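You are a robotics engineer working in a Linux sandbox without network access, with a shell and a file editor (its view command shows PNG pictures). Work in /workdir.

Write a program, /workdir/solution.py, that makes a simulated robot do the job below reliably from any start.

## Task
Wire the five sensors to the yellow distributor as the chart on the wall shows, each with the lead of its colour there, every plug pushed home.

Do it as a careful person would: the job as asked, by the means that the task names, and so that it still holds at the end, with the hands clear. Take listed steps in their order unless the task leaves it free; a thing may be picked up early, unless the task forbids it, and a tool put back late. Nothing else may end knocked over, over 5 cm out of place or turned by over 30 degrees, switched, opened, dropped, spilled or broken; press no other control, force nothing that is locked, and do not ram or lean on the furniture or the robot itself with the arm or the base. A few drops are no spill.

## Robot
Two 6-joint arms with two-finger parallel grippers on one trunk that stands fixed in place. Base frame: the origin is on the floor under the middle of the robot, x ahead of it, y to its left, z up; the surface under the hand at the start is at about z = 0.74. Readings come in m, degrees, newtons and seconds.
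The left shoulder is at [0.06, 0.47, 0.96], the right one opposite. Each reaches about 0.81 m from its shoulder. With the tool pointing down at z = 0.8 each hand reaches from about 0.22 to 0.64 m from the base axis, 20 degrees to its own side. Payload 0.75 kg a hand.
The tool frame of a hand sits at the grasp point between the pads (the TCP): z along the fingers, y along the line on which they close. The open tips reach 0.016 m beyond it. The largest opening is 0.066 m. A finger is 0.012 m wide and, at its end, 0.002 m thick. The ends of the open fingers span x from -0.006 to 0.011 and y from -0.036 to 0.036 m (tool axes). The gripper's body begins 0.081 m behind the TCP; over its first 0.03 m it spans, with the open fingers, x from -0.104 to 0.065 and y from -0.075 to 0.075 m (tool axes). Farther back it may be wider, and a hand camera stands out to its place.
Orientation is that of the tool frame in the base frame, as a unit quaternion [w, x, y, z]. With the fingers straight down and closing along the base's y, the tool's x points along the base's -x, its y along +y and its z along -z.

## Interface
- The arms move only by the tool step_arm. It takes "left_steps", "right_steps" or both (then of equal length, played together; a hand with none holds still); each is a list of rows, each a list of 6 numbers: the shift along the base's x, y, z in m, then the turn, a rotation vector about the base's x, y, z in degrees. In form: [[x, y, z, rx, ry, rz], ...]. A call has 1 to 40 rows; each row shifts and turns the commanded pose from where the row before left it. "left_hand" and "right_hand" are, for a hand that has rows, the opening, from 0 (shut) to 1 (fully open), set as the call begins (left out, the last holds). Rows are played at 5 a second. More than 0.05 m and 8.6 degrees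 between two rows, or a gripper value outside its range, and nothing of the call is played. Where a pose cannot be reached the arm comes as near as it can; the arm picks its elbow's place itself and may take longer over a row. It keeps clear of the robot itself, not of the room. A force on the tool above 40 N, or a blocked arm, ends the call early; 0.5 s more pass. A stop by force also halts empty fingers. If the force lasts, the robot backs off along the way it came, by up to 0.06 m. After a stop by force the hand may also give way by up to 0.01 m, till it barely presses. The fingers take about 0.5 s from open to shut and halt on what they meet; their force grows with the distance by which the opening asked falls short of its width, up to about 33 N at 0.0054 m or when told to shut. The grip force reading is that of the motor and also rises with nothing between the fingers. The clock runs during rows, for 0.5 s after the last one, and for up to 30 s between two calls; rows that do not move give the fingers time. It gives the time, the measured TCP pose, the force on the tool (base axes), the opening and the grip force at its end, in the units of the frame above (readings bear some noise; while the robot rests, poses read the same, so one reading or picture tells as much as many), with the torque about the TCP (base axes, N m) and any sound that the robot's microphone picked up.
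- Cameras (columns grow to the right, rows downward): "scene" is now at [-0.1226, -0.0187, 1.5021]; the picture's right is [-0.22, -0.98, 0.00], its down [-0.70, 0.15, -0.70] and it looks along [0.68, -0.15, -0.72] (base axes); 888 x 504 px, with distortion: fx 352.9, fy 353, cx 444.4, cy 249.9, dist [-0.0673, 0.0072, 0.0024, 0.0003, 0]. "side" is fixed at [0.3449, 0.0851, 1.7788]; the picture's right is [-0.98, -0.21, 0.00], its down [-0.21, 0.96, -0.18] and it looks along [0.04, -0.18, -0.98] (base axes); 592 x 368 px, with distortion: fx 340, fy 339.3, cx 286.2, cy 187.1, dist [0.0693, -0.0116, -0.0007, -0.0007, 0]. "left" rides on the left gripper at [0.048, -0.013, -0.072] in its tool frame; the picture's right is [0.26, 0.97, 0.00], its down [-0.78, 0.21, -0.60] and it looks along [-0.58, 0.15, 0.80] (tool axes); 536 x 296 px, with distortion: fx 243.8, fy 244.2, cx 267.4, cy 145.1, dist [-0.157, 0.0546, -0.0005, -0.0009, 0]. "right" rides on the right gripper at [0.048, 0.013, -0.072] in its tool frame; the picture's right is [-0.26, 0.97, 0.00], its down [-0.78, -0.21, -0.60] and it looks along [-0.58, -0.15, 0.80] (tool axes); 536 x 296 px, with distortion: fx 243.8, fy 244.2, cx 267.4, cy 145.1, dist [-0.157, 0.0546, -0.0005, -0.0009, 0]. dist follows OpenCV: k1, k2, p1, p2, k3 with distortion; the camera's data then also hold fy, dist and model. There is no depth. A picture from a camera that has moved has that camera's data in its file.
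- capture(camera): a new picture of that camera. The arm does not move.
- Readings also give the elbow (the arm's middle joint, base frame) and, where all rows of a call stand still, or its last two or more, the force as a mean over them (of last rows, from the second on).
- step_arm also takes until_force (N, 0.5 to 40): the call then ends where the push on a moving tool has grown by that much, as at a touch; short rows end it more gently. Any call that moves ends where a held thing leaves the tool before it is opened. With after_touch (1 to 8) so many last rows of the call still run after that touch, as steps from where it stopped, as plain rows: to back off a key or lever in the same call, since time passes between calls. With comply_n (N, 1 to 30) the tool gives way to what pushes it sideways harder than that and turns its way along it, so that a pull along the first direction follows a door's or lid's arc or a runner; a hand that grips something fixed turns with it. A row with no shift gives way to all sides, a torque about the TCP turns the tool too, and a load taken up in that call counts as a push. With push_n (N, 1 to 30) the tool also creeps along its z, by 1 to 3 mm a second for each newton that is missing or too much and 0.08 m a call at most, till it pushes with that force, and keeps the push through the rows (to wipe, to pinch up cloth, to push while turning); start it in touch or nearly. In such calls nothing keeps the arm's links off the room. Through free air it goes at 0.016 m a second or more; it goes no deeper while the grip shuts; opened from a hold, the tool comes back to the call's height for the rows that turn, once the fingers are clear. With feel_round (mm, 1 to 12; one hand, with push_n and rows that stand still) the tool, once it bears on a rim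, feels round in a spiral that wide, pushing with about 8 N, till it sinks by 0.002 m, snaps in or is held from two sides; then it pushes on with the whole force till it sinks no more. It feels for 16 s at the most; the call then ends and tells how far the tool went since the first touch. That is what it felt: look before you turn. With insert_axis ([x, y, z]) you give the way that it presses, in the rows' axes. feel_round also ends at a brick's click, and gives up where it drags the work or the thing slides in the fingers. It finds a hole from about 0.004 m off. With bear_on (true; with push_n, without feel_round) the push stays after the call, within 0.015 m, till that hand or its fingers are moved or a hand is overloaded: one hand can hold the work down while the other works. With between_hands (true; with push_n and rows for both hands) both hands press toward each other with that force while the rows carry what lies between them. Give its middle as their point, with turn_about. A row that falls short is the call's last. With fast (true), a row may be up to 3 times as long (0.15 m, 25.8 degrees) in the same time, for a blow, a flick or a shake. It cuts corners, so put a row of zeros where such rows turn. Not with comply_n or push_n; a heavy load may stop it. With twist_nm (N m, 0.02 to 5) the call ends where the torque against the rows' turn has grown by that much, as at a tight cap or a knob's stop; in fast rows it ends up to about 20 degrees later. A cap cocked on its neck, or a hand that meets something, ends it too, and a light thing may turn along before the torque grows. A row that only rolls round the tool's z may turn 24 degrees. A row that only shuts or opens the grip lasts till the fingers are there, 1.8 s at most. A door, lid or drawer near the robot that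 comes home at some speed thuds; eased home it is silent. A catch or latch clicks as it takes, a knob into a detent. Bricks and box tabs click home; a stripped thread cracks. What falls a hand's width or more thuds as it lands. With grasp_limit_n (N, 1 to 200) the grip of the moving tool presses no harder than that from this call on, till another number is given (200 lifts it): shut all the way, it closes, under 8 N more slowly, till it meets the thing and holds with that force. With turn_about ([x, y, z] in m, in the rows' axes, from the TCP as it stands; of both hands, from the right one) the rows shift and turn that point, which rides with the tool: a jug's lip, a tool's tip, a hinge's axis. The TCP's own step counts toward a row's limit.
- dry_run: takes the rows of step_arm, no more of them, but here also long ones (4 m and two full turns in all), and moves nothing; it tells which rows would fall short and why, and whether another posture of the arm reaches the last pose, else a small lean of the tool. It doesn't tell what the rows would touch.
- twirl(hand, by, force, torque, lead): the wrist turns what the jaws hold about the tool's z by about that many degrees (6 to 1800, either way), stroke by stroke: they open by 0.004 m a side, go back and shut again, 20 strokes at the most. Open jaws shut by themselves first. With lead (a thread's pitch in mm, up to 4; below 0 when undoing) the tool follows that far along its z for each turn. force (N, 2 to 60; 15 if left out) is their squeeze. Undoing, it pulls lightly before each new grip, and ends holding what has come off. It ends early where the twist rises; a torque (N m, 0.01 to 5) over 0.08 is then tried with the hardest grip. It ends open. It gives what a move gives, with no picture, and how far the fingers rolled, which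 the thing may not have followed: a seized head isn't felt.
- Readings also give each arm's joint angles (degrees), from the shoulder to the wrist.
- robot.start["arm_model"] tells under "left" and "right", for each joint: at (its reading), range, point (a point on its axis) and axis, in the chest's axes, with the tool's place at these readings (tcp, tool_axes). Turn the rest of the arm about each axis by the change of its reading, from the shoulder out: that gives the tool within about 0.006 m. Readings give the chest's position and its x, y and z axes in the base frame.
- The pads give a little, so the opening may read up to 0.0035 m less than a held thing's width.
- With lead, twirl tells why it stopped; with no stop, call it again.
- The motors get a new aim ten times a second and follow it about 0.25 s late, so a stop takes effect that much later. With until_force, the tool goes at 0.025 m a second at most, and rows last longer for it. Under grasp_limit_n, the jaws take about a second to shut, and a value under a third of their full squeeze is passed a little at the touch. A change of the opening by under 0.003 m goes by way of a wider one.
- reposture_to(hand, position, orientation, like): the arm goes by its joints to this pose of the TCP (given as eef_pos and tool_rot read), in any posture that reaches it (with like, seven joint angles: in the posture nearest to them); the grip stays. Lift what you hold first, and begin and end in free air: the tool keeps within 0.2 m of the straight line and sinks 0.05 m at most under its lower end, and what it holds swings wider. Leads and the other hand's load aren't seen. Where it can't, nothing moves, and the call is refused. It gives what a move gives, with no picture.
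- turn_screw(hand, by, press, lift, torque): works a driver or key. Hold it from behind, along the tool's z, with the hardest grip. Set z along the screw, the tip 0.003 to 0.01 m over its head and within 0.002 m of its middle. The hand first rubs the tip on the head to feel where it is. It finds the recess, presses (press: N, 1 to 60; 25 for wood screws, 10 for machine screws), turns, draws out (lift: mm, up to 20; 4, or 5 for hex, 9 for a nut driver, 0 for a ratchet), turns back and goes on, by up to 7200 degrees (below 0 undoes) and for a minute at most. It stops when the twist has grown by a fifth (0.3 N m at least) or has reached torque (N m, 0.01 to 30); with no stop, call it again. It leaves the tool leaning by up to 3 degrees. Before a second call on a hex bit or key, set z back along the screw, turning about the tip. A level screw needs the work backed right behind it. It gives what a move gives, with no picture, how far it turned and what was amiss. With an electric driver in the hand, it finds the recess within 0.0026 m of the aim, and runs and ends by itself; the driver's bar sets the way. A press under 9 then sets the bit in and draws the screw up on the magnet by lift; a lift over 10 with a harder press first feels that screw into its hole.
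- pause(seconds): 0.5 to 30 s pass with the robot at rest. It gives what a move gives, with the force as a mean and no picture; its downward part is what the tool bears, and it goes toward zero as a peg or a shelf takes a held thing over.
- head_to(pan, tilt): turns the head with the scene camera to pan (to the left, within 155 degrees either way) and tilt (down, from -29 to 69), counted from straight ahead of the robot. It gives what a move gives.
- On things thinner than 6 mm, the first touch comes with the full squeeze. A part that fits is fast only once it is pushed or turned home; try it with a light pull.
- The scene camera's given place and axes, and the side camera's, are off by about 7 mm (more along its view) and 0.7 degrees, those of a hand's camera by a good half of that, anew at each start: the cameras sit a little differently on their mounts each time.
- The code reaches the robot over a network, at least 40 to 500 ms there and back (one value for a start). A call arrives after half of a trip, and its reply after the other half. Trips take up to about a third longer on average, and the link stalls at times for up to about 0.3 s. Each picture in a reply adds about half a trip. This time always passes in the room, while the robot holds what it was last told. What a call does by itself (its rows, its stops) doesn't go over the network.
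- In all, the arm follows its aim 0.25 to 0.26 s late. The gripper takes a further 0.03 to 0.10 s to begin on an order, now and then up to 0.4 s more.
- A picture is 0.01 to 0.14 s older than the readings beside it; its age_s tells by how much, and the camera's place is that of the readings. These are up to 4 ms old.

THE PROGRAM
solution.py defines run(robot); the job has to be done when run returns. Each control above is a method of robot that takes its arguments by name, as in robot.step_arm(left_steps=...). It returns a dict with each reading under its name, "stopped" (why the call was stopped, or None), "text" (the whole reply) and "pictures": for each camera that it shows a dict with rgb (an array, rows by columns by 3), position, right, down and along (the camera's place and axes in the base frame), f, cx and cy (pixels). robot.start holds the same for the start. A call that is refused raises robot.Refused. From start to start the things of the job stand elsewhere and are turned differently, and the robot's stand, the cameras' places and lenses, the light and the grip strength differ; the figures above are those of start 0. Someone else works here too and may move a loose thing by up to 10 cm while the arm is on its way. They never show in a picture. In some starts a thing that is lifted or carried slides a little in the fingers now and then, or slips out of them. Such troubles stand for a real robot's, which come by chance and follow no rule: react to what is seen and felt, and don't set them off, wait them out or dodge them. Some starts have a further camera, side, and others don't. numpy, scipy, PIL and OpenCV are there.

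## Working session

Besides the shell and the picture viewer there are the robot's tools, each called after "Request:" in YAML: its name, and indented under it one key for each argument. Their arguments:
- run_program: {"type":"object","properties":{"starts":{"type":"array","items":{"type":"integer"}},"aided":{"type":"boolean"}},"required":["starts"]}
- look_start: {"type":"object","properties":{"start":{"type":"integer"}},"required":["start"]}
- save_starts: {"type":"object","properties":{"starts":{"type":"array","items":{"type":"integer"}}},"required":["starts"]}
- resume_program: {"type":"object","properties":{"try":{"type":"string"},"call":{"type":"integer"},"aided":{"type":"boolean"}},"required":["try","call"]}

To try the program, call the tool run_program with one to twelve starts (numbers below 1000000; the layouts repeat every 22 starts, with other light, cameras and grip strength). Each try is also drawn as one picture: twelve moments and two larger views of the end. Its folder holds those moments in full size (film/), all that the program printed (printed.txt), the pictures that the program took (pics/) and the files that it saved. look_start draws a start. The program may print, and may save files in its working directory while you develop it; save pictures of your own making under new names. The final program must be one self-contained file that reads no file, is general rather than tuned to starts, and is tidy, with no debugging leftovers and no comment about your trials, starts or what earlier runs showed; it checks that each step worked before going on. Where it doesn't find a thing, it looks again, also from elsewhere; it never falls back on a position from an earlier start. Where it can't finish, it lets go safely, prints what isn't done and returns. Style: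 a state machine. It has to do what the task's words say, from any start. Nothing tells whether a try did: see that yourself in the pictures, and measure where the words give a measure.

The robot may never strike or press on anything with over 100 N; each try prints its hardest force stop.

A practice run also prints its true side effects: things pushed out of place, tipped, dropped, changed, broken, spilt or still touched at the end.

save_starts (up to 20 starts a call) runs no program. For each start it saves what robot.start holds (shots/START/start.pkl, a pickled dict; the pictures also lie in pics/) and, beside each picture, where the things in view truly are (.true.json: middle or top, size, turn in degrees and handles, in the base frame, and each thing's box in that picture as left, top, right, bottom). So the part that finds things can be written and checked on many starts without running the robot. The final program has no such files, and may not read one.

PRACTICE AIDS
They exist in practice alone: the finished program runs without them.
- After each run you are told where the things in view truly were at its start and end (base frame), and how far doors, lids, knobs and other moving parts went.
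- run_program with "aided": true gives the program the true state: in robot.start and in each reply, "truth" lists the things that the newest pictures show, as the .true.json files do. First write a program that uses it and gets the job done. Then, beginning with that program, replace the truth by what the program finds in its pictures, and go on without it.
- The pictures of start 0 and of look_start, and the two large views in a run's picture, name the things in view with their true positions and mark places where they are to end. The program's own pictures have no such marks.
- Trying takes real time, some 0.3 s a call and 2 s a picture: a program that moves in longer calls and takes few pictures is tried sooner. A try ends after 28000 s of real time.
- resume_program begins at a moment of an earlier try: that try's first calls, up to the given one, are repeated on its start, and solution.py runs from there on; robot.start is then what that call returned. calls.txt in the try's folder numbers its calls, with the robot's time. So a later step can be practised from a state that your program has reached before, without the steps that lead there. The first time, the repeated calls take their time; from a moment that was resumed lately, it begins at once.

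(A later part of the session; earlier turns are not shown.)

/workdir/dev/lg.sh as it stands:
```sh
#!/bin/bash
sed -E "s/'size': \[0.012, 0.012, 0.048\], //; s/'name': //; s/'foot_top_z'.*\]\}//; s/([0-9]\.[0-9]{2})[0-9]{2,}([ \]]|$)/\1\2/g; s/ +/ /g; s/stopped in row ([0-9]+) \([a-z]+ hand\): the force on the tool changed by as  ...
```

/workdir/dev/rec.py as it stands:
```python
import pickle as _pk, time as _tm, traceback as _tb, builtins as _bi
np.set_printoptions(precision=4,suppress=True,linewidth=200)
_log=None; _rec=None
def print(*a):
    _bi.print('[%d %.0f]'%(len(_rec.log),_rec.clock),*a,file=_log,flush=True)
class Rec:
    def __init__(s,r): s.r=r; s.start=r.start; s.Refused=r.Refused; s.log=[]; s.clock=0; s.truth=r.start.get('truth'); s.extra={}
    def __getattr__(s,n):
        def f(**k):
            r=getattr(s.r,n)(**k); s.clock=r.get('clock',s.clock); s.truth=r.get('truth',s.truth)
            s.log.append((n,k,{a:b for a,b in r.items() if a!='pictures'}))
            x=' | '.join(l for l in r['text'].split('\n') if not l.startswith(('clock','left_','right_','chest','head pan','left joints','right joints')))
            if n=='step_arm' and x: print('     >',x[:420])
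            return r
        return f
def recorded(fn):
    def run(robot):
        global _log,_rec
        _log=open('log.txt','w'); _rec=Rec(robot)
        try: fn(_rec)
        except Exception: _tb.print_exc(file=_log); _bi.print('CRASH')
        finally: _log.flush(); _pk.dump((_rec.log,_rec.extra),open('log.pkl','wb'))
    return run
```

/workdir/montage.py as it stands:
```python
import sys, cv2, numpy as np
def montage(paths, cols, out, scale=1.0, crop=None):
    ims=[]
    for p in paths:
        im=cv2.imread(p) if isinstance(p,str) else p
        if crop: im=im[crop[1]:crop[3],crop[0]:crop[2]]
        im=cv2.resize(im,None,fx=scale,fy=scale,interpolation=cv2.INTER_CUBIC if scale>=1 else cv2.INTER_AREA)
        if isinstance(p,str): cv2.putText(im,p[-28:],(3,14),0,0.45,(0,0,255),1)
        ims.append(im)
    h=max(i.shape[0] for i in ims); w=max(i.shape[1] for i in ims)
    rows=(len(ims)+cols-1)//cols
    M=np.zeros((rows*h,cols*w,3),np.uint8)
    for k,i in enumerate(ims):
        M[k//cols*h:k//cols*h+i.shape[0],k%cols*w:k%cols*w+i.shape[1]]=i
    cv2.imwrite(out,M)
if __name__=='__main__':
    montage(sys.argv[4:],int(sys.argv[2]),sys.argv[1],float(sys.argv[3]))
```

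```bash
cd /workdir && bash dev/lg.sh 009_start1 230 | sed -E 's/np.float64//g; s/array//g; s/Plug\(tip=//g; s/direction=//g' | grep -v "== plan\|== take\|touch row" | head -230
```

```text
[0 0] == survey None None
[4 8] == calibrate None None
[48 110] [ 0.3231 -0.0879 0.0003 0.0032] [np.int64(7), np.int64(7)] 14
[48 110] == choose None None
[50 112] order grey [(0.9678084627085686), (0.5491258199226866)]
[50 112] == find grey 9
[52 118] seen [ 0.3185 -0.0796 0.746 ] [(([ 0.2886, -0.111 , 0.746 ]), 0.63), (([ 0.286 , -0.1356, 0.746 ]), 0.61), (([ 0.352 , -0.1356, 0.746 ]), 0.55), (([ 0.3514, -0.111 , 0.746 ]), 0.52)]
[52 118] Setback: the grey plug can't be gripped where it lies.
[52 118] == recover grey 9
[53 118] truth [([0.238, -0.314, 0.746], -129.0, 90), ([0.209, -0.35, 0.746], -129.0, 90)]
[53 118] == choose grey 9
[56 126] order orange [(0.6294580095240485), (0.7867701700395948)]
[56 126] == find orange 4
[58 132] seen [0.2265 0.0104 0.746 ] [(([0.1986, 0.0678, 0.746 ]), 0.82), (([0.1866, 0.0238, 0.746 ]), 0.8), (([0.29 , 0.0537, 0.746 ]), 0.52), (([0.2974, 0.0658, 0.746 ]), 0.43)]
[58 132] take orange 4 right [25. 0.] True ([0.1875, 0.0255, 0.7469]), ([-0.9642, 0.265 , 0.0056]), score=0.7459119558334351) ([ 0.2988, -0.2896, 0.746 ]), ([-0.866, 0.5 , 
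[65 152] grip error [ 1.1747 0.8037 -2.2546] -2.017458431467817 down [-0.8649 -0.4137 -0.1758] 1.32
[66 155] == park orange 4
[76 177] truth [([0.402, -0.416, 0.746], -154.0, 90), ([0.312, -0.327, 0.746], 151.0, 90)]
[76 177] take orange 4 right [42. 0.] False ([ 0.31 , -0.3465, 0.749 ]), ([-0.3515, -0.9356, 0.0322]), score=(1.7769333124160767)) None
[78 183] Setback: the orange plug is not where it was seen.
[78 183] == recover orange 4
[81 188] truth [([0.402, -0.416, 0.746], -154.0, 90), ([0.312, -0.327, 0.746], 151.0, 90)]
[81 188] == choose orange 4
[84 193] order yellow [(0.6805422236729854), (0.4034620272033431)]
[84 193] == find yellow 2
[86 198] seen [ 0.3945 -0.3319 0.746 ] [(([ 0.3545, -0.2719, 0.746 ]), 0.8), (([ 0.3611, -0.3105, 0.746 ]), 0.72), (([ 0.4171, -0.2132, 0.746 ]), 0.32), (([ 0.4158, -0.2017, 0.746 ]), 0.27)]
[86 198] take yellow 2 right [25. 0.] False ([ 0.3562, -0.2695, 0.746 ]), ([-0.9981, 0.0604, -0.0079]), score=0.9070922136306763) ([ 0.46 , -0.3974, 0.746 ]), ([0., 1., 0.]
[92 209] grip error [ 1.831 1.2558 -2.8819] 0.4414844077194441 down [ 0.6974 -1.1211 -2.1901] 1.23
[93 212] == park yellow 2
[103 234] truth [([0.455, -0.418, 0.747], -179.0, 87), ([0.304, -0.533, 0.746], -106.0, 90)]
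[103 234] take yellow 2 right [42. 0.] False ([ 0.4591, -0.3922, 0.7472]), ([-0.0144, 0.9996, -0.0229]), score=(1.4754383683204648)) None
[108 242] grip error [ 4.1741 1.1881 -5.2326] -0.3993605040885999 down [-0.5259 -0.7648 -4.4615] 1.36
[109 244] == carry yellow 2
[109 244] carry 0.0 1.0 [ 73.6689 -3.88 -11.2729 -116.6179 -14.3202 68.2756]
[109 244] Setback: no free way for the right arm.
[109 244] == recover yellow 2
[112 248] truth [([0.454, -0.418, 0.747], -179.0, 87), ([0.304, -0.533, 0.746], -106.0, 90)]
[112 248] == choose yellow 2
[115 255] order black [(0.8080698230987811), (0.743943832059583)]
[115 255] == find black 5
[117 259] seen [0.3005 0.3618 0.746 ] [(([0.2706, 0.3584, 0.746 ]), 0.85), (([0.2786, 0.3124, 0.746 ]), 0.83), (([0.3934, 0.4392, 0.746 ]), 0.37), (([0.4694, 0.4212, 0.746 ]), 0.34)]
[117 259] take black 5 left [25. 0.] False ([0.2797, 0.314 , 0.746 ]), ([-0.9844, -0.1759, 0.0013]), score=0.9227513074874878) ([0.3773, 0.1554, 0.746 ]), ([0.7071, 0.7071,
[123 268] grip error [ 1.3464 -0.2014 -1.9699] 0.3877697296200881 down [ 0.2724 -0.3417 -0.8739] 1.44
[124 271] == park black 5
[135 298] truth [([0.271, 0.185, 0.746], -170.0, 90), ([0.355, 0.141, 0.749], 118.0, 80)]
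[135 298] take black 5 left [25. 0.] False ([0.3792, 0.1523, 0.7462]), ([ 0.899 , 0.4372, -0.0236]), score=(1.3963999179693367)) ([0.3773, 0.1554, 0.746 ]), ([0.7
[141 308] grip error [ 0.8406 0.7632 -4.0653] -0.9562223264105518 down [ 0.1928 1.0782 -1.9449] 1.42
[142 311] == park black 5
[150 322] truth [([0.274, 0.181, 0.746], -167.0, 90), ([0.356, 0.143, 0.749], 123.0, 80)]
[150 322] take black 5 left [25. 0.] False ([0.3795, 0.1562, 0.7462]), ([ 0.8576, 0.514 , -0.017 ]), score=(1.4151797092877902)) ([0.3773, 0.1554, 0.746 ]), ([0.7
[156 333] grip error [ 1.75 1.6855 -3.4963] 0.10847844212735133 down [-0.7477 1.2195 -2.2601] 1.42
[157 335] == park black 5
[165 347] truth [([0.275, 0.18, 0.746], -167.0, 90), ([0.358, 0.143, 0.749], 123.0, 80)]
[165 347] take black 5 left [25. 0.] False ([0.3808, 0.1563, 0.7459]), ([ 0.8535, 0.5209, -0.0178]), score=(1.4015248835086824)) ([0.3773, 0.1554, 0.746 ]), ([0.7
[171 357] grip error [ 1.4643 1.1807 -3.5706] -0.181934958863154 down [-0.715 0.7522 -2.0025] 1.45
[172 360] == park black 5
[180 372] truth [([0.276, 0.178, 0.746], -169.0, 90), ([0.356, 0.14, 0.749], 123.0, 80)]
[180 372] take black 5 left [25. 0.] False ([0.3792, 0.1526, 0.7463]), ([ 0.8613, 0.5077, -0.0221]), score=(1.4101284889074475)) ([0.3773, 0.1554, 0.746 ]), ([0.7
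[186 382] grip error [ 2.2488 1.86 -3.4951] 0.5610272317503041 down [-1.5095 0.8043 -2.3326] 1.42
[187 384] == park black 5
[195 396] truth [([0.278, 0.178, 0.746], -166.0, 90), ([0.359, 0.144, 0.749], 124.0, 80)]
[195 396] take black 5 left [25. 0.] False ([0.3821, 0.1571, 0.7463]), ([ 0.8457, 0.5333, -0.0197]), score=(1.3908576655846376)) ([0.3773, 0.1554, 0.746 ]), ([0.7
[201 406] grip error [ 2.4421 0.9143 -3.4403] 0.7593457901463033 down [-0.8411 0.3593 -2.7386] 1.40
[202 409] == park black 5
[210 420] truth [([0.278, 0.177, 0.746], -167.0, 90), ([0.356, 0.142, 0.749], 124.0, 80)]
[210 420] take black 5 left [25. 0.] False ([0.3789, 0.1544, 0.746 ]), ([ 0.8544, 0.5193, -0.0197]), score=(1.3871222569392279)) ([0.3773, 0.1554, 0.746 ]), ([0.7
[216 430] grip error [ 2.036 0.3256 -3.0356] 0.5623637650005703 down [-0.4737 -0.2433 -2.0386] 1.37
[217 433] == park black 5
[225 445] truth [([0.279, 0.176, 0.746], -167.0, 90), ([0.357, 0.142, 0.749], 123.0, 80)]
[225 445] take black 5 left [25. 0.] False ([0.3803, 0.1553, 0.7463]), ([ 0.8543, 0.5194, -0.0175]), score=(1.3823134990838857)) ([0.3773, 0.1554, 0.746 ]), ([0.7
[232 457] grip error [ 1.3957 -0.2063 -3.7031] -0.30008066777154696 down [ 0.2619 -0.3442 -1.8932] 1.41
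[233 459] == park black 5
[241 471] truth [([0.279, 0.175, 0.746], -168.0, 90), ([0.356, 0.141, 0.749], 124.0, 80)]
[241 471] take black 5 left [25. 0.] False ([0.3789, 0.1538, 0.7464]), ([ 0.8491, 0.5276, -0.024 ]), score=(1.4107949912548063)) ([0.3773, 0.1554, 0.746 ]), ([0.7
[248 483] grip error [ 1.89 0.5472 -3.8909] 0.06854239163567716 down [-0.7637 -0.0068 -2.364 ] 1.40
[249 485] == park black 5
[257 497] truth [([0.28, 0.175, 0.746], -167.0, 90), ([0.357, 0.143, 0.749], 124.0, 80)]
[257 497] take black 5 right [42. 0.] False ([0.3795, 0.1561, 0.7465]), ([ 0.8441, 0.5355, -0.0273]), score=(1.42042872263835)) None
[264 519] grip error [ 4.5766 -0.4716 -4.4753] 0.40654241769128713 down [ 0.161 -0.5752 -5.7582] 1.16
[265 521] == carry black 5
[265 521] carry 0.0 1.0 [-18.6272 -39.2465 63.9202 -37.7719 -2.0148 232.2734]
[270 543] truth [([0.366, -0.321, 0.748], -127.0, 81), ([0.43, -0.174, 0.823], -80.0, 9)]
[270 543] == insert black 5
[271 543] hover [24.2268 2.3878 25.262 ] [0.7673 0.0135 0.6412] 1.5777662130502554 [0. 0. 0.] []
[273 548] depth [-0.3891 0.4948 4.1412] [-3.2, -3.1, 3.3]
[274 550] depth [ 1.6439 1.6962 -0.5798] [-1.2, 0.6, -0.5]
[275 569] > the right tool went since the first touch: [0.0079, 0.0015, -0.0089] | stopped in row 3 (right hand): it sank and bears again, or is held from two sides; the commanded pose is now the measured one
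[275 569] depth [10.6209 4.0238 -9.6371] [-1.0, -0.5, 1.3]
[276 574] > the right tool went since the first touch: [0.0073, -0.0046, -0.014] | stopped in row 3 (right hand): it sank and bears again, or is held from two sides; the commanded pose is now the measured one
[278 577] hover [17.6753 1.1632 29.1779] [0.5327 0.0086 0.8463] 1.67188294002643 [0. 0. 0.] []
[278 577] Setback: step_arm was refused: row 1 steps farther than a row can; nothing moved.
[278 577] == recover black 5
[281 582] truth [([0.394, -0.273, 0.746], 145.0, 88), ([0.395, -0.22, 0.751], -133.0, 90)]
[281 582] == choose black 5
[284 588] order blue [(0.7415172510527126), (0.6154313733389412)]
[284 588] == find blue 0
[286 592] seen [0.3065 0.2441 0.746 ] [(([0.274 , 0.2001, 0.746 ]), 0.82), (([0.278 , 0.2461, 0.746 ]), 0.8), (([0.4774, 0.2327, 0.746 ]), 0.22), (([0.448 , 0.1774, 0.746 ]), 0.22)]
[286 592] take blue 0 left [42. 0.] False ([0.2789, 0.2484, 0.7463]), ([-0.9987, 0.0511, 0.0023]), score=0.914336621761322) None
[292 602] grip error [0.7542 0.5873 0.5204] 0.9086534046872389 down [ 0.7962 -0.2041 -0.9892] 1.31
[293 605] == carry blue 0
[293 605] carry -14.999999999999998 0.8957322397724627 [-31.5864 -2.5521 -12.3183 82.3186 -42.4462 -76.3753]
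[297 619] truth [([0.435, -0.001, 0.828], -105.0, 1), ([0.448, 0.109, 0.746], -77.0, 89)]
[297 619] == insert blue 0
[298 619] hover [24.3775 -0.2614 24.9911] [ 0.7958 -0.0022 0.6055] 1.3094351548414964 [0. 0. 0.] []
[300 624] depth [-0.2869 0.0052 3.3757] [-2.8, 8.5, 2.9]
[301 626] depth [-0.1551 -0.4209 -0.8459] [0.9, -3.0, 0.5]
[302 637] > the left tool went since the first touch: [-0.0029, 0.0033, -0.0088] | heard: snap | stopped in row 3 (left hand): it sank and bears again, or is held from two sides; the commanded pose is now the measured one
[302 637] depth [-2.5327 1.0202 -9.6284] [-0.7, 2.9, 0.1]
[302 637] depth [-2.5327 1.0202 -9.6284] [-0.7, 2.9, 0.1]
[302 637] depth [-2.5327 1.0202 -9.6284] [-0.7, 2.9, 0.1]
[302 637] == release blue 0
[305 642] The blue lead is in socket 0.
[306 642] truth [([0.434, -0.009, 0.786], -107.0, 2), ([0.449, 0.107, 0.746], -163.0, 89)]
[306 642] == find blue 7
[308 648] seen [0.4387 0.1539 0.746 ] [(([0.4427, 0.1306, 0.746 ]), 0.89), (([0.452 , 0.0581, 0.746 ]), 0.49), (([0.4533, 0.0592, 0.746 ]), 0.28), (([0.4627, 0.0766, 0.746 ]), 0.17)]
[308 648] take blue 7 left [5. 0.] False ([0.4442, 0.1308, 0.7458]), ([-0.2513, 0.9679, -0.0081]), score=0.8799388408660889) ([0.2388, 0.1704, 0.746 ]), ([-0.866, 0.5 , 0. 
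[315 666] grip error [-0.313 0.5267 4.5467] 0.08444629960887913 down [-0.4152 0.0921 5.6048] 1.34
[316 669] == park blue 7
[317 670] > stopped in row 4 (left hand): the held thing left the tool; the commanded pose is now the measured one
[317 670] Setback: the plug slipped out of the left hand.
[317 670] == recover blue 7
[320 674] truth [([0.434, -0.009, 0.786], -107.0, 2), ([0.447, 0.106, 0.747], -161.0, 89)]
[320 674] == choose blue 7
[323 680] == find blue 7
[325 687] seen [0.4575 0.1015 0.746 ] [(([0.4415, 0.1303, 0.746 ]), 0.89), (([0.4528, 0.0557, 0.746 ]), 0.45), (([0.4541, 0.0569, 0.746 ]), 0.3), (([0.4488, 0.0677, 0.746 ]), 0.3)]
[325 687] take blue 7 left [5. 0.] False ([0.4433, 0.1293, 0.7459]), ([-0.2752, 0.9614, -0.0062]), score=0.8853906989097595) ([0.4522, 0.2393, 0.746 ]), ([0.5 , 0.866, 0. ]
[331 698] grip error [ 0.9087 -0.4539 -2.7801] 0.6629282935433267 down [ 0.5357 -0.39 -1.5353] 1.32
[332 701] == park blue 7
[340 715] truth [([0.435, -0.009, 0.786], -106.0, 2), ([0.442, 0.178, 0.746], 18.0, 90)]
[340 715] == find blue 7
[342 719] seen [0.44 0.2181 0.746 ] [(([0.436 , 0.2028, 0.746 ]), 0.89), (([0.44 , 0.1908, 0.746 ]), 0.19), (([0.476 , 0.0934, 0.746 ]), 0.19), (([0.4406, 0.1534, 0.746 ]), 0.16)]
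[342 719] take blue 7 left [5. 0.] False ([0.436 , 0.2012, 0.7462]), ([-0.3284, 0.9445, -0.004 ]), score=0.8773640394210815) ([0.4522, 0.2393, 0.746 ]), ([0.5 , 0.866, 0. ]
[348 731] grip error [-1.7465 1.4221 -2.2449] -1.935551112958576 down [-1.6197 1.2097 -1.5511] 1.20
[349 733] == park blue 7
[357 747] truth [([0.435, -0.009, 0.786], -106.0, 2), ([0.442, 0.178, 0.746], 18.0, 90)]
[357 747] == find blue 7
[359 751] seen [0.44 0.2181 0.746 ] [(([0.436 , 0.2008, 0.746 ]), 0.94), (([0.481 , 0.0956, 0.746 ]), 0.19), (([0.4433, 0.1383, 0.746 ]), 0.18), (([0.4406, 0.1514, 0.746 ]), 0.17)]
[359 751] take blue 7 left [5. 0.] False ([0.4358, 0.2011, 0.7461]), ([-0.3087, 0.9512, -0.0013]), score=0.884589672088623) ([0.4522, 0.2393, 0.746 ]), ([0.5 , 0.866, 0. ])
[366 765] grip error [ 0.841 -0.9918 -3.1386] 0.5642161906285349 down [ 1.0553 0.2377 -1.5366] 1.35
[367 767] == park blue 7
[375 781] truth [([0.435, -0.009, 0.786], -106.0, 2), ([0.442, 0.179, 0.746], 18.0, 90)]
[375 781] == find blue 7
[377 785] seen [0.44 0.2181 0.746 ] [(([0.436 , 0.2028, 0.746 ]), 0.92), (([0.4433, 0.1403, 0.746 ]), 0.2), (([0.481 , 0.0956, 0.746 ]), 0.2), (([0.4406, 0.1514, 0.746 ]), 0.18)]
[377 785] take blue 7 left [5. 0.] False ([0.4359, 0.2017, 0.746 ]), ([-0.305 , 0.9524, -0.0044]), score=0.8777856230735779) ([0.4522, 0.2393, 0.746 ]), ([0.5 , 0.866, 0. ]
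[384 799] grip error [ 2.0301 -1.0176 -2.8711] 1.77211406547455 down [ 1.1659 -1.1118 -1.3322] 1.33
[385 802] == park blue 7
[393 815] truth [([0.435, -0.009, 0.786], -106.0, 2), ([0.441, 0.179, 0.746], 18.0, 90)]
[393 815] == find blue 7
[395 819] seen [0.44 0.2181 0.746 ] [(([0.434 , 0.2028, 0.746 ]), 0.87), (([0.483 , 0.0896, 0.746 ]), 0.19), (([0.4654, 0.1488, 0.746 ]), 0.19), (([0.4386, 0.1534, 0.746 ]), 0.18)]
[395 819] take blue 7 left [5. 0.] False ([0.4347, 0.2015, 0.7462]), ([-0.3155, 0.9489, -0.0005]), score=0.8800601959228516) ([0.4522, 0.2393, 0.746 ]), ([0.5 , 0.866, 0. ]
[402 833] grip error [ 0.6248 -0.3517 -3.2816] 0.33639696646816597 down [ 0.8032 0.543 -1.592 ] 1.29
[403 836] == park blue 7
[411 850] truth [([0.435, -0.009, 0.786], -106.0, 1), ([0.442, 0.181, 0.746], 17.0, 90)]
[411 850] == find blue 7
[413 854] seen [0.44 0.2181 0.746 ] [(([0.436 , 0.2048, 0.746 ]), 0.93), (([0.483 , 0.0936, 0.746 ]), 0.2), (([0.4433, 0.1423, 0.746 ]), 0.19), (([0.4386, 0.1574, 0.746 ]), 0.17)]
[413 854] take blue 7 left [5. 0.] False ([0.436 , 0.2043, 0.7462]), ([-0.3054, 0.9522, 0.0054]), score=0.8783321380615234) ([0.4522, 0.2393, 0.746 ]), ([0.5 , 0.866, 0. ])
[419 866] grip error [ 1.362 1.0815 -3.2045] 1.0775600452816 down [-0.4692 -1.2398 -1.9124] 1.37
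[420 868] == park blue 7
[428 883] truth [([0.435, -0.009, 0.786], -106.0, 1), ([0.416, 0.125, 0.746], 41.0, 90)]
[428 883] == find blue 7
[430 887] seen [0.44 0.2181 0.746 ] [(([0.4006, 0.1434, 0.746 ]), 0.86), (([0.463 , 0.0636, 0.746 ]), 0.35), (([0.4774, 0.0608, 0.746 ]), 0.2), (([0.4086, 0.1354, 0.746 ]), 0.2)]
[430 887] take blue 7 left [5. 0.] False ([0.4016, 0.1433, 0.7461]), ([-0.6744, 0.7383, -0.0033]), score=0.8267905116081238) ([0.38 , 0.2626, 0.746 ]), ([0., 1., 0.]), scor
[437 901] grip error [ 1.468 -0.2206 -2.9969] 1.2012229250452435 down [ 0.3431 -0.6921 -0.933 ] 1.14
[438 904] == park blue 7
[446 917] truth [([0.435, -0.01, 0.786], -106.0, 1), ([0.384, 0.105, 0.746], 66.0, 90)]
[446 917] == find blue 7
[448 922] seen [0.38 0.2381 0.746 ] [(([0.3642, 0.1147, 0.746 ]), 0.89), (([0.449 , 0.0688, 0.746 ]), 0.22), (([0.426 , 0.1021, 0.746 ]), 0.19), (([0.4314, 0.0708, 0.746 ]), 0.18)]
[448 922] take blue 7 left [5. 0.] False ([0.3648, 0.1132, 0.7461]), ([-0.928 , 0.3725, 0.0015]), score=0.7700201869010925) ([0.2388, 0.1704, 0.746 ]), ([-0.866, 0.5 , 0. ]
[454 935] grip error [ 0.9385 -0.9716 -0.8726] 0.8588632572507805 down [ 0.6566 0.2246 -0.3618] 0.98
[455 937] == park blue 7
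[463 951] truth [([0.435, -0.01, 0.786], -106.0, 1), ([0.315, 0.095, 0.746], 72.0, 90)]
[463 951] == find blue 7
[465 955] seen [0.26 0.1581 0.746 ] [(([0.2946, 0.0995, 0.746 ]), 0.77), (([0.3958, 0.0675, 0.746 ]), 0.35), (([0.3838, 0.0695, 0.746 ]), 0.34), (([0.3766, 0.0707, 0.746 ]), 0.3)]
[465 955] take blue 7 left [-38. 0.] False ([0.2964, 0.1019, 0.7459]), ([-0.956 , 0.2933, -0.0009]), score=0.8905230164527893) ([0.2963, 0.1518, 0.746 ]), ([-0.9659, -0.258
[471 966] grip error [ 3.4359 1.6214 -2.5621] 4.2849372692112215 down [ 0.3998 -0.0703 2.2257] 0.84
[475 972] grip error [-0.2035 1.2632 -0.5308] 0.1664261151900224 down [-0.5962 -0.543 -0.0458] 0.89
[476 975] == park blue 7
[484 988] truth [([0.435, -0.01, 0.786], -106.0, 1), ([0.321, 0.157, 0.746], 57.0, 90)]
[484 988] take blue 7 left [42. 0.] False ([0.3047, 0.1706, 0.7459]), ([-0.8054, 0.592 , -0.0301]), score=(1.156148026539729)) None
[490 1001] grip error [ 0.4878 0.5295 -0.4377] 0.06959958289055065 down [-0.6817 -0.3325 -0.9399] 1.19
[491 1004] == carry blue 7
[491 1004] carry -10.0 1.0 [-31.0853 -21.3987 27.4514 70.7588 -50.6034 -95.6678]
[493 1010] truth [([0.435, -0.01, 0.786], -106.0, 1), ([0.323, -0.026, 0.832], 37.0, 2)]
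[493 1010] == insert blue 7
[494 1010] hover [24.5657 0.1527 24.1789] [0.8025 0.0065 0.5967] 1.6078545166895941 [ 0.1876 -0.1152 -0.2644] [2 6]
[498 1020] depth [-0.0949 -0.9004 4.9388] [-0.6, 4.1, 3.1]
[499 1022] depth [-0.4135 -0.7768 -0.6798] [-1.0, 0.8, 1.4]
[500 1037] > the left tool went since the first touch: [-0.0016, 0.0031, -0.0057] | stopped in row 3 (left hand): it sank and bears again, or is held from two sides; the commanded pose is now the measured one
[500 1037] depth [-2.1169 0.8265 -6.3723] [-0.4, 0.7, -0.3]
[501 1044] > left hand out of reach, approached as far as the arm can: row 3 (row 3: the arm would meet the robot's body; short by 0.0 m and 0.0 degrees) | the left tool went since the first touch: [0.0007, -0.0006, -0.0046] | hea
[501 1044] depth [ -1.1458 0.1071 -10.9752] [-2.1, 1.1, 0.7]
[501 1044] == release blue 7
[504 1049] The blue lead is in socket 7.
[505 1049] truth [([0.435, -0.01, 0.786], -106.0, 1), ([0.319, -0.026, 0.789], 33.0, 1)]
[505 1049] == choose blue 7
[508 1056] order grey [(1.0242843210185595), (0.7248342441772107)]
[508 1056] == find grey 1
[510 1061] seen [ 0.3205 -0.0796 0.746 ] [(([ 0.2891, -0.111 , 0.746 ]), 0.67), (([ 0.2865, -0.1356, 0.746 ]), 0.63), (([ 0.3525, -0.1356, 0.746 ]), 0.58), (([ 0.2865, -0.0676, 0.746 ]), 0.52)]
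[510 1061] Setback: the grey plug can't be gripped where it lies.
[510 1061] == recover grey 1
[511 1061] truth [([0.238, -0.314, 0.746], -129.0, 90), ([0.209, -0.35, 0.746], -129.0, 90)]
```

View /workdir/runs/009_start1/film.png

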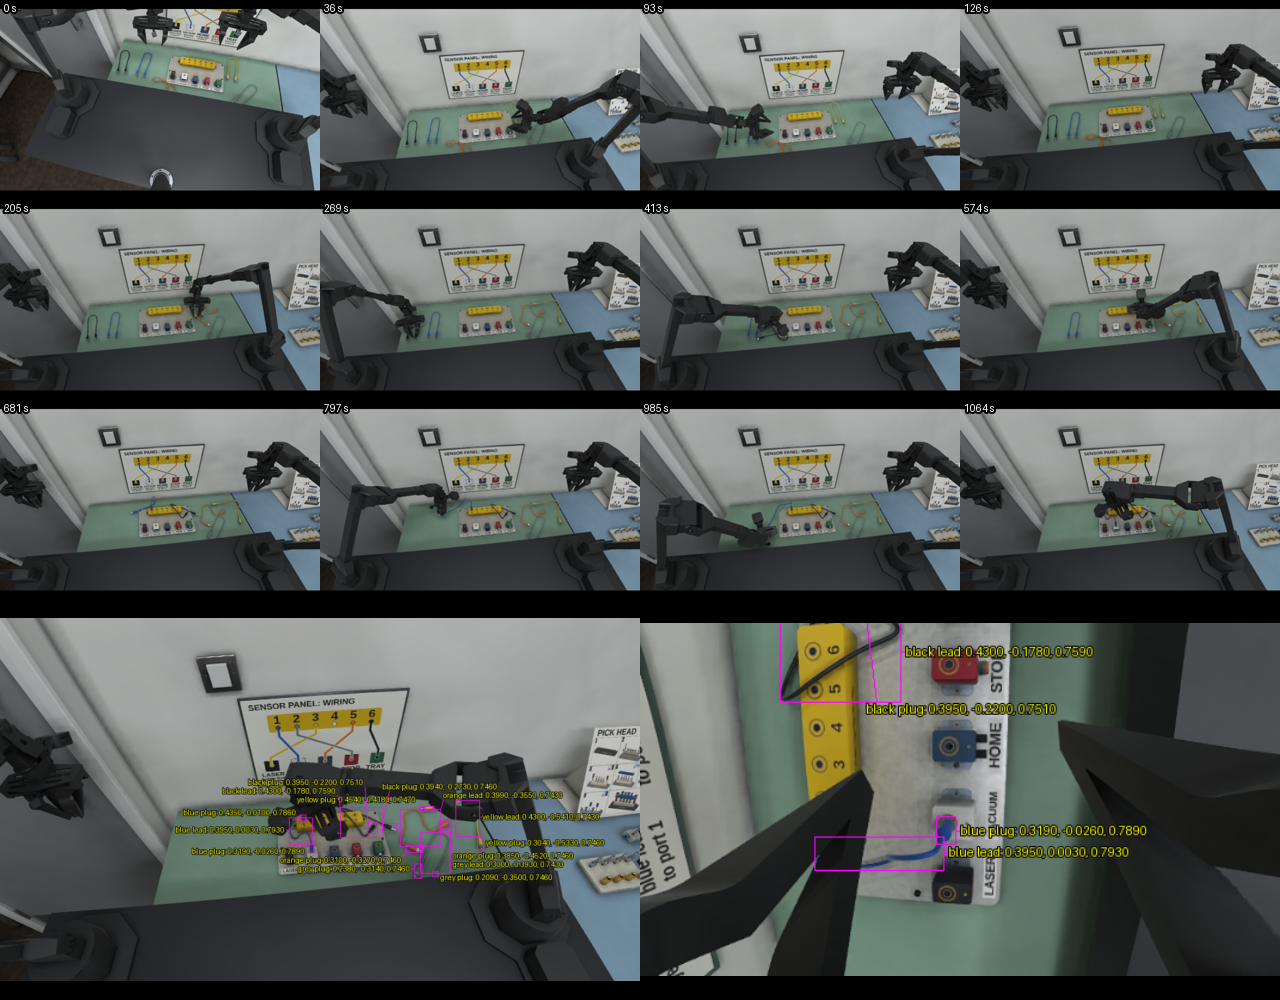

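```bash
cd /workdir && export OMP_NUM_THREADS=1 && cd runs/009_start0/pics && ls | sort -n | awk 'NR>200' | xargs rm -f; cd /workdir; ls runs/009_start0 runs/009_start1; ls runs/009_start1/pics | grep png | tr '\n' ' ' | cut -c1-3000; echo; head -3 runs/009_start1/calls.txt | cut -c1-200; grep -n capture runs/009_start1/calls.txt | awk '{print $1,$2,$3,$4,$5}' | sed -n 20,30p
```

```text
runs/009_start0:
calls.txt
film
film.png
log.txt
pics
printed.txt
solution.py

runs/009_start1:
calls.txt
film
film.png
log.pkl
log.txt
pics
printed.txt
solution.py
000_left.png 000_right.png 000_scene.png 000_side.png 005_scene.png 008_right.png 012_right.png 016_right.png 020_right.png 024_right.png 028_right.png 032_right.png 038_left.png 041_left.png 045_left.png 049_left.png 053_left.png 057_left.png 061_left.png 065_scene.png 067_right.png 069_side.png 073_scene.png 075_left.png 079_right.png 084_right.png 096_right.png 097_side.png 100_right.png 103_side.png 107_scene.png 109_right.png 111_right.png 116_right.png 128_right.png 129_side.png 131_right.png 135_right.png 139_side.png 143_scene.png 145_left.png 147_left.png 151_left.png 164_left.png 165_side.png 168_left.png 172_left.png 181_left.png 182_side.png 184_left.png 189_left.png 197_left.png 198_side.png 201_left.png 205_left.png 214_left.png 215_side.png 217_left.png 221_left.png 230_left.png 231_side.png 233_left.png 237_left.png 246_left.png 247_side.png 249_left.png 253_left.png 262_left.png 263_side.png 265_left.png 270_left.png 279_left.png 280_side.png 282_left.png 287_left.png 296_left.png 297_side.png 301_right.png 305_right.png 312_side.png 313_right.png 321_right.png 325_side.png 328_scene.png 330_left.png 332_left.png 336_left.png 341_side.png 342_left.png 351_side.png 353_left.png 356_left.png 361_left.png 366_side.png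 369_scene.png 371_left.png 373_left.png 377_left.png 385_left.png 386_side.png 389_left.png 391_left.png 395_left.png 403_left.png 404_side.png 406_left.png 408_left.png 414_left.png 422_left.png 423_side.png 425_left.png 427_left.png 433_left.png 441_left.png 442_side.png 444_left.png 446_left.png 451_left.png 460_left.png 461_side.png 463_left.png 465_left.png 469_left.png 477_left.png 478_side.png 481_left.png 483_left.png 488_left.png 496_left.png 497_side.png 499_left.png 501_left.png 506_left.png 514_left.png 515_side.png 517_left.png 519_left.png 523_left.png 527_left.png 536_left.png 537_side.png 539_left.png 543_left.png 546_side.png 547_left.png 559_side.png 562_scene.png 564_right.png 565_side.png 

1 3.2 s step_arm
2 6.4 s step_arm
3 8.0 s head_to
58:58 132.8 s capture 
61:61 146.0 s capture 
65:65 152.6 s capture 
75:75 177.8 s capture 
76:76 178.5 s capture 
78:78 183.4 s capture 
81:81 187.9 s capture 
84:84 193.8 s capture 
86:86 197.9 s capture 
88:88 203.0 s capture 
92:92 209.8 s capture 
```

```bash
cd /workdir && P=runs/009_start1/pics; python montage.py tmp/a.png 2 1.3 $P/313_right.png $P/321_right.png $P/342_left.png $P/547_left.png $P/385_left.png $P/389_left.png
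```

```text
(no output)
```

View /workdir/tmp/a.png

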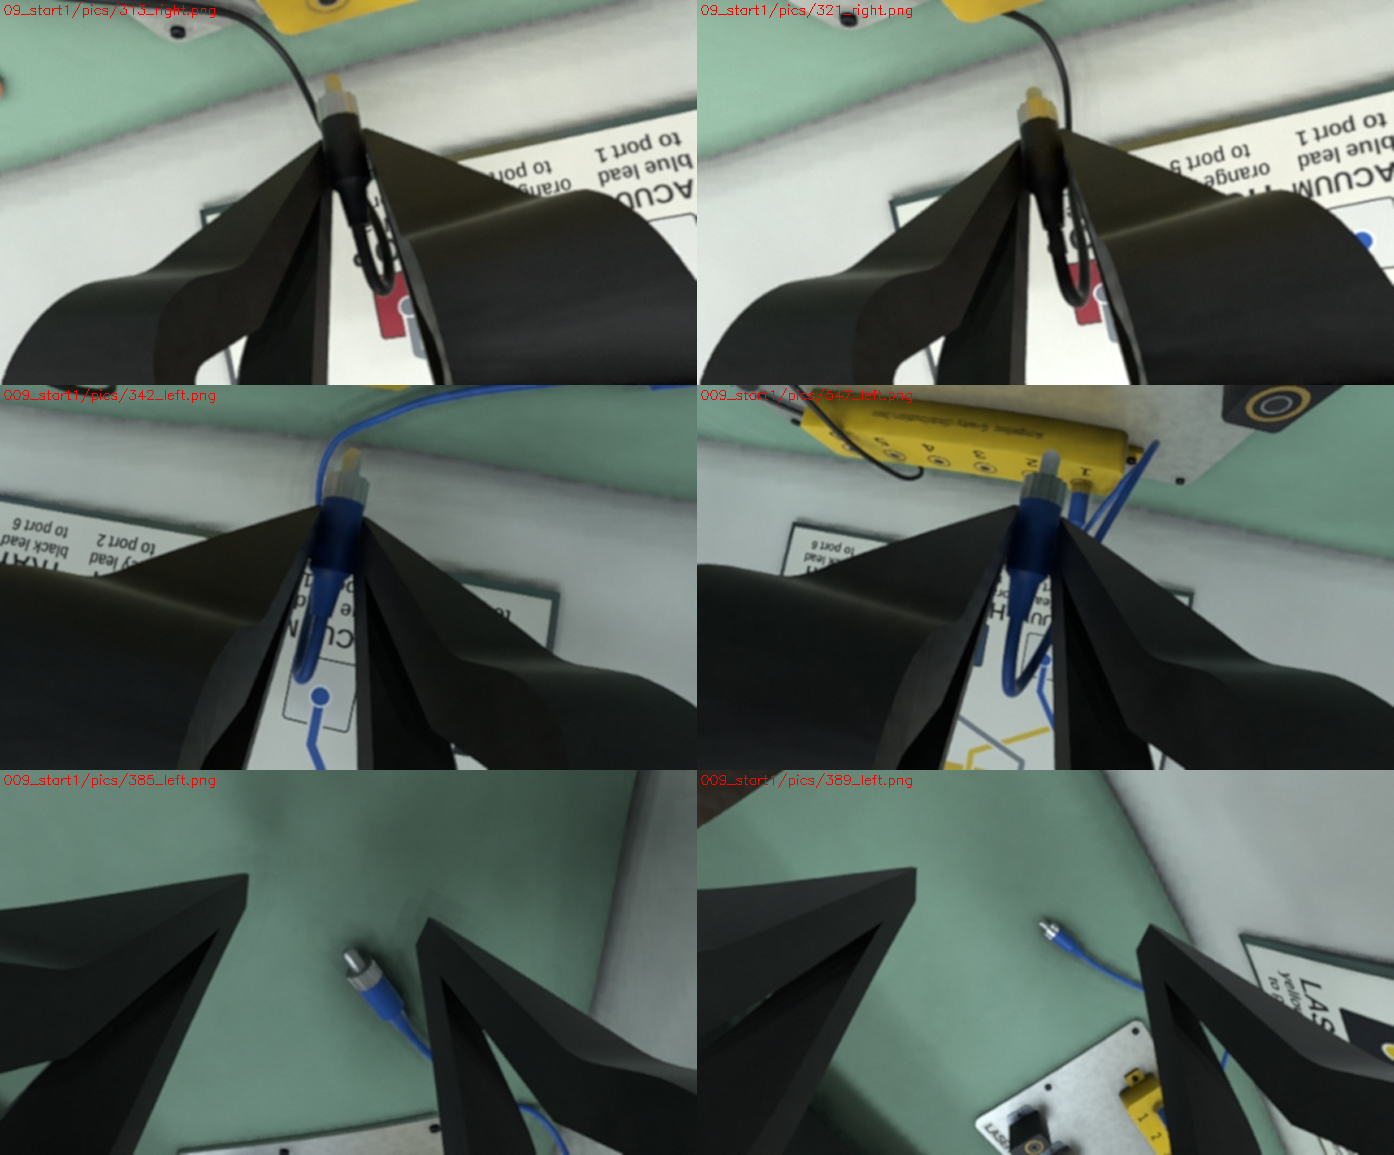

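```bash
cd /workdir && P=runs/009_start1/pics; python montage.py tmp/a.png 2 1.0 $P/096_right.png $P/100_right.png $P/067_right.png $P/075_left.png; for f in 005_scene 065_scene 143_scene 328_scene 369_scene 562_scene; do stat -c '%y %n' $P/$f.png; done; for f in $(ls runs/009_start0/pics/*.png | sed -n '5p;30p;60p;95p'); do stat -c '%y %n' $f; done; grep -n "capture" runs/009_start0/calls.txt | sed -n '1p;26p;56p;91p'; grep "capture" runs/009_start1/calls.txt | sed -n '1p;16p'; nproc
```

```text
1970-01-01 00:00:00.000000000 +0000 runs/009_start1/pics/005_scene.png
1970-01-01 00:00:00.000000000 +0000 runs/009_start1/pics/065_scene.png
1970-01-01 00:00:00.000000000 +0000 runs/009_start1/pics/143_scene.png
1970-01-01 00:00:00.000000000 +0000 runs/009_start1/pics/328_scene.png
1970-01-01 00:00:00.000000000 +0000 runs/009_start1/pics/369_scene.png
1970-01-01 00:00:00.000000000 +0000 runs/009_start1/pics/562_scene.png
1970-01-01 00:00:00.000000000 +0000 runs/009_start0/pics/005_scene.png
1970-01-01 00:00:00.000000000 +0000 runs/009_start0/pics/096_side.png
1970-01-01 00:00:00.000000000 +0000 runs/009_start0/pics/224_right.png
1970-01-01 00:00:00.000000000 +0000 runs/009_start0/pics/352_right.png
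4:4 7.3 s capture
78:78 149.2 s capture
193:193 341.9 s capture
313:313 511.4 s capture
4 8.4 s capture
50 112.3 s capture
2
```

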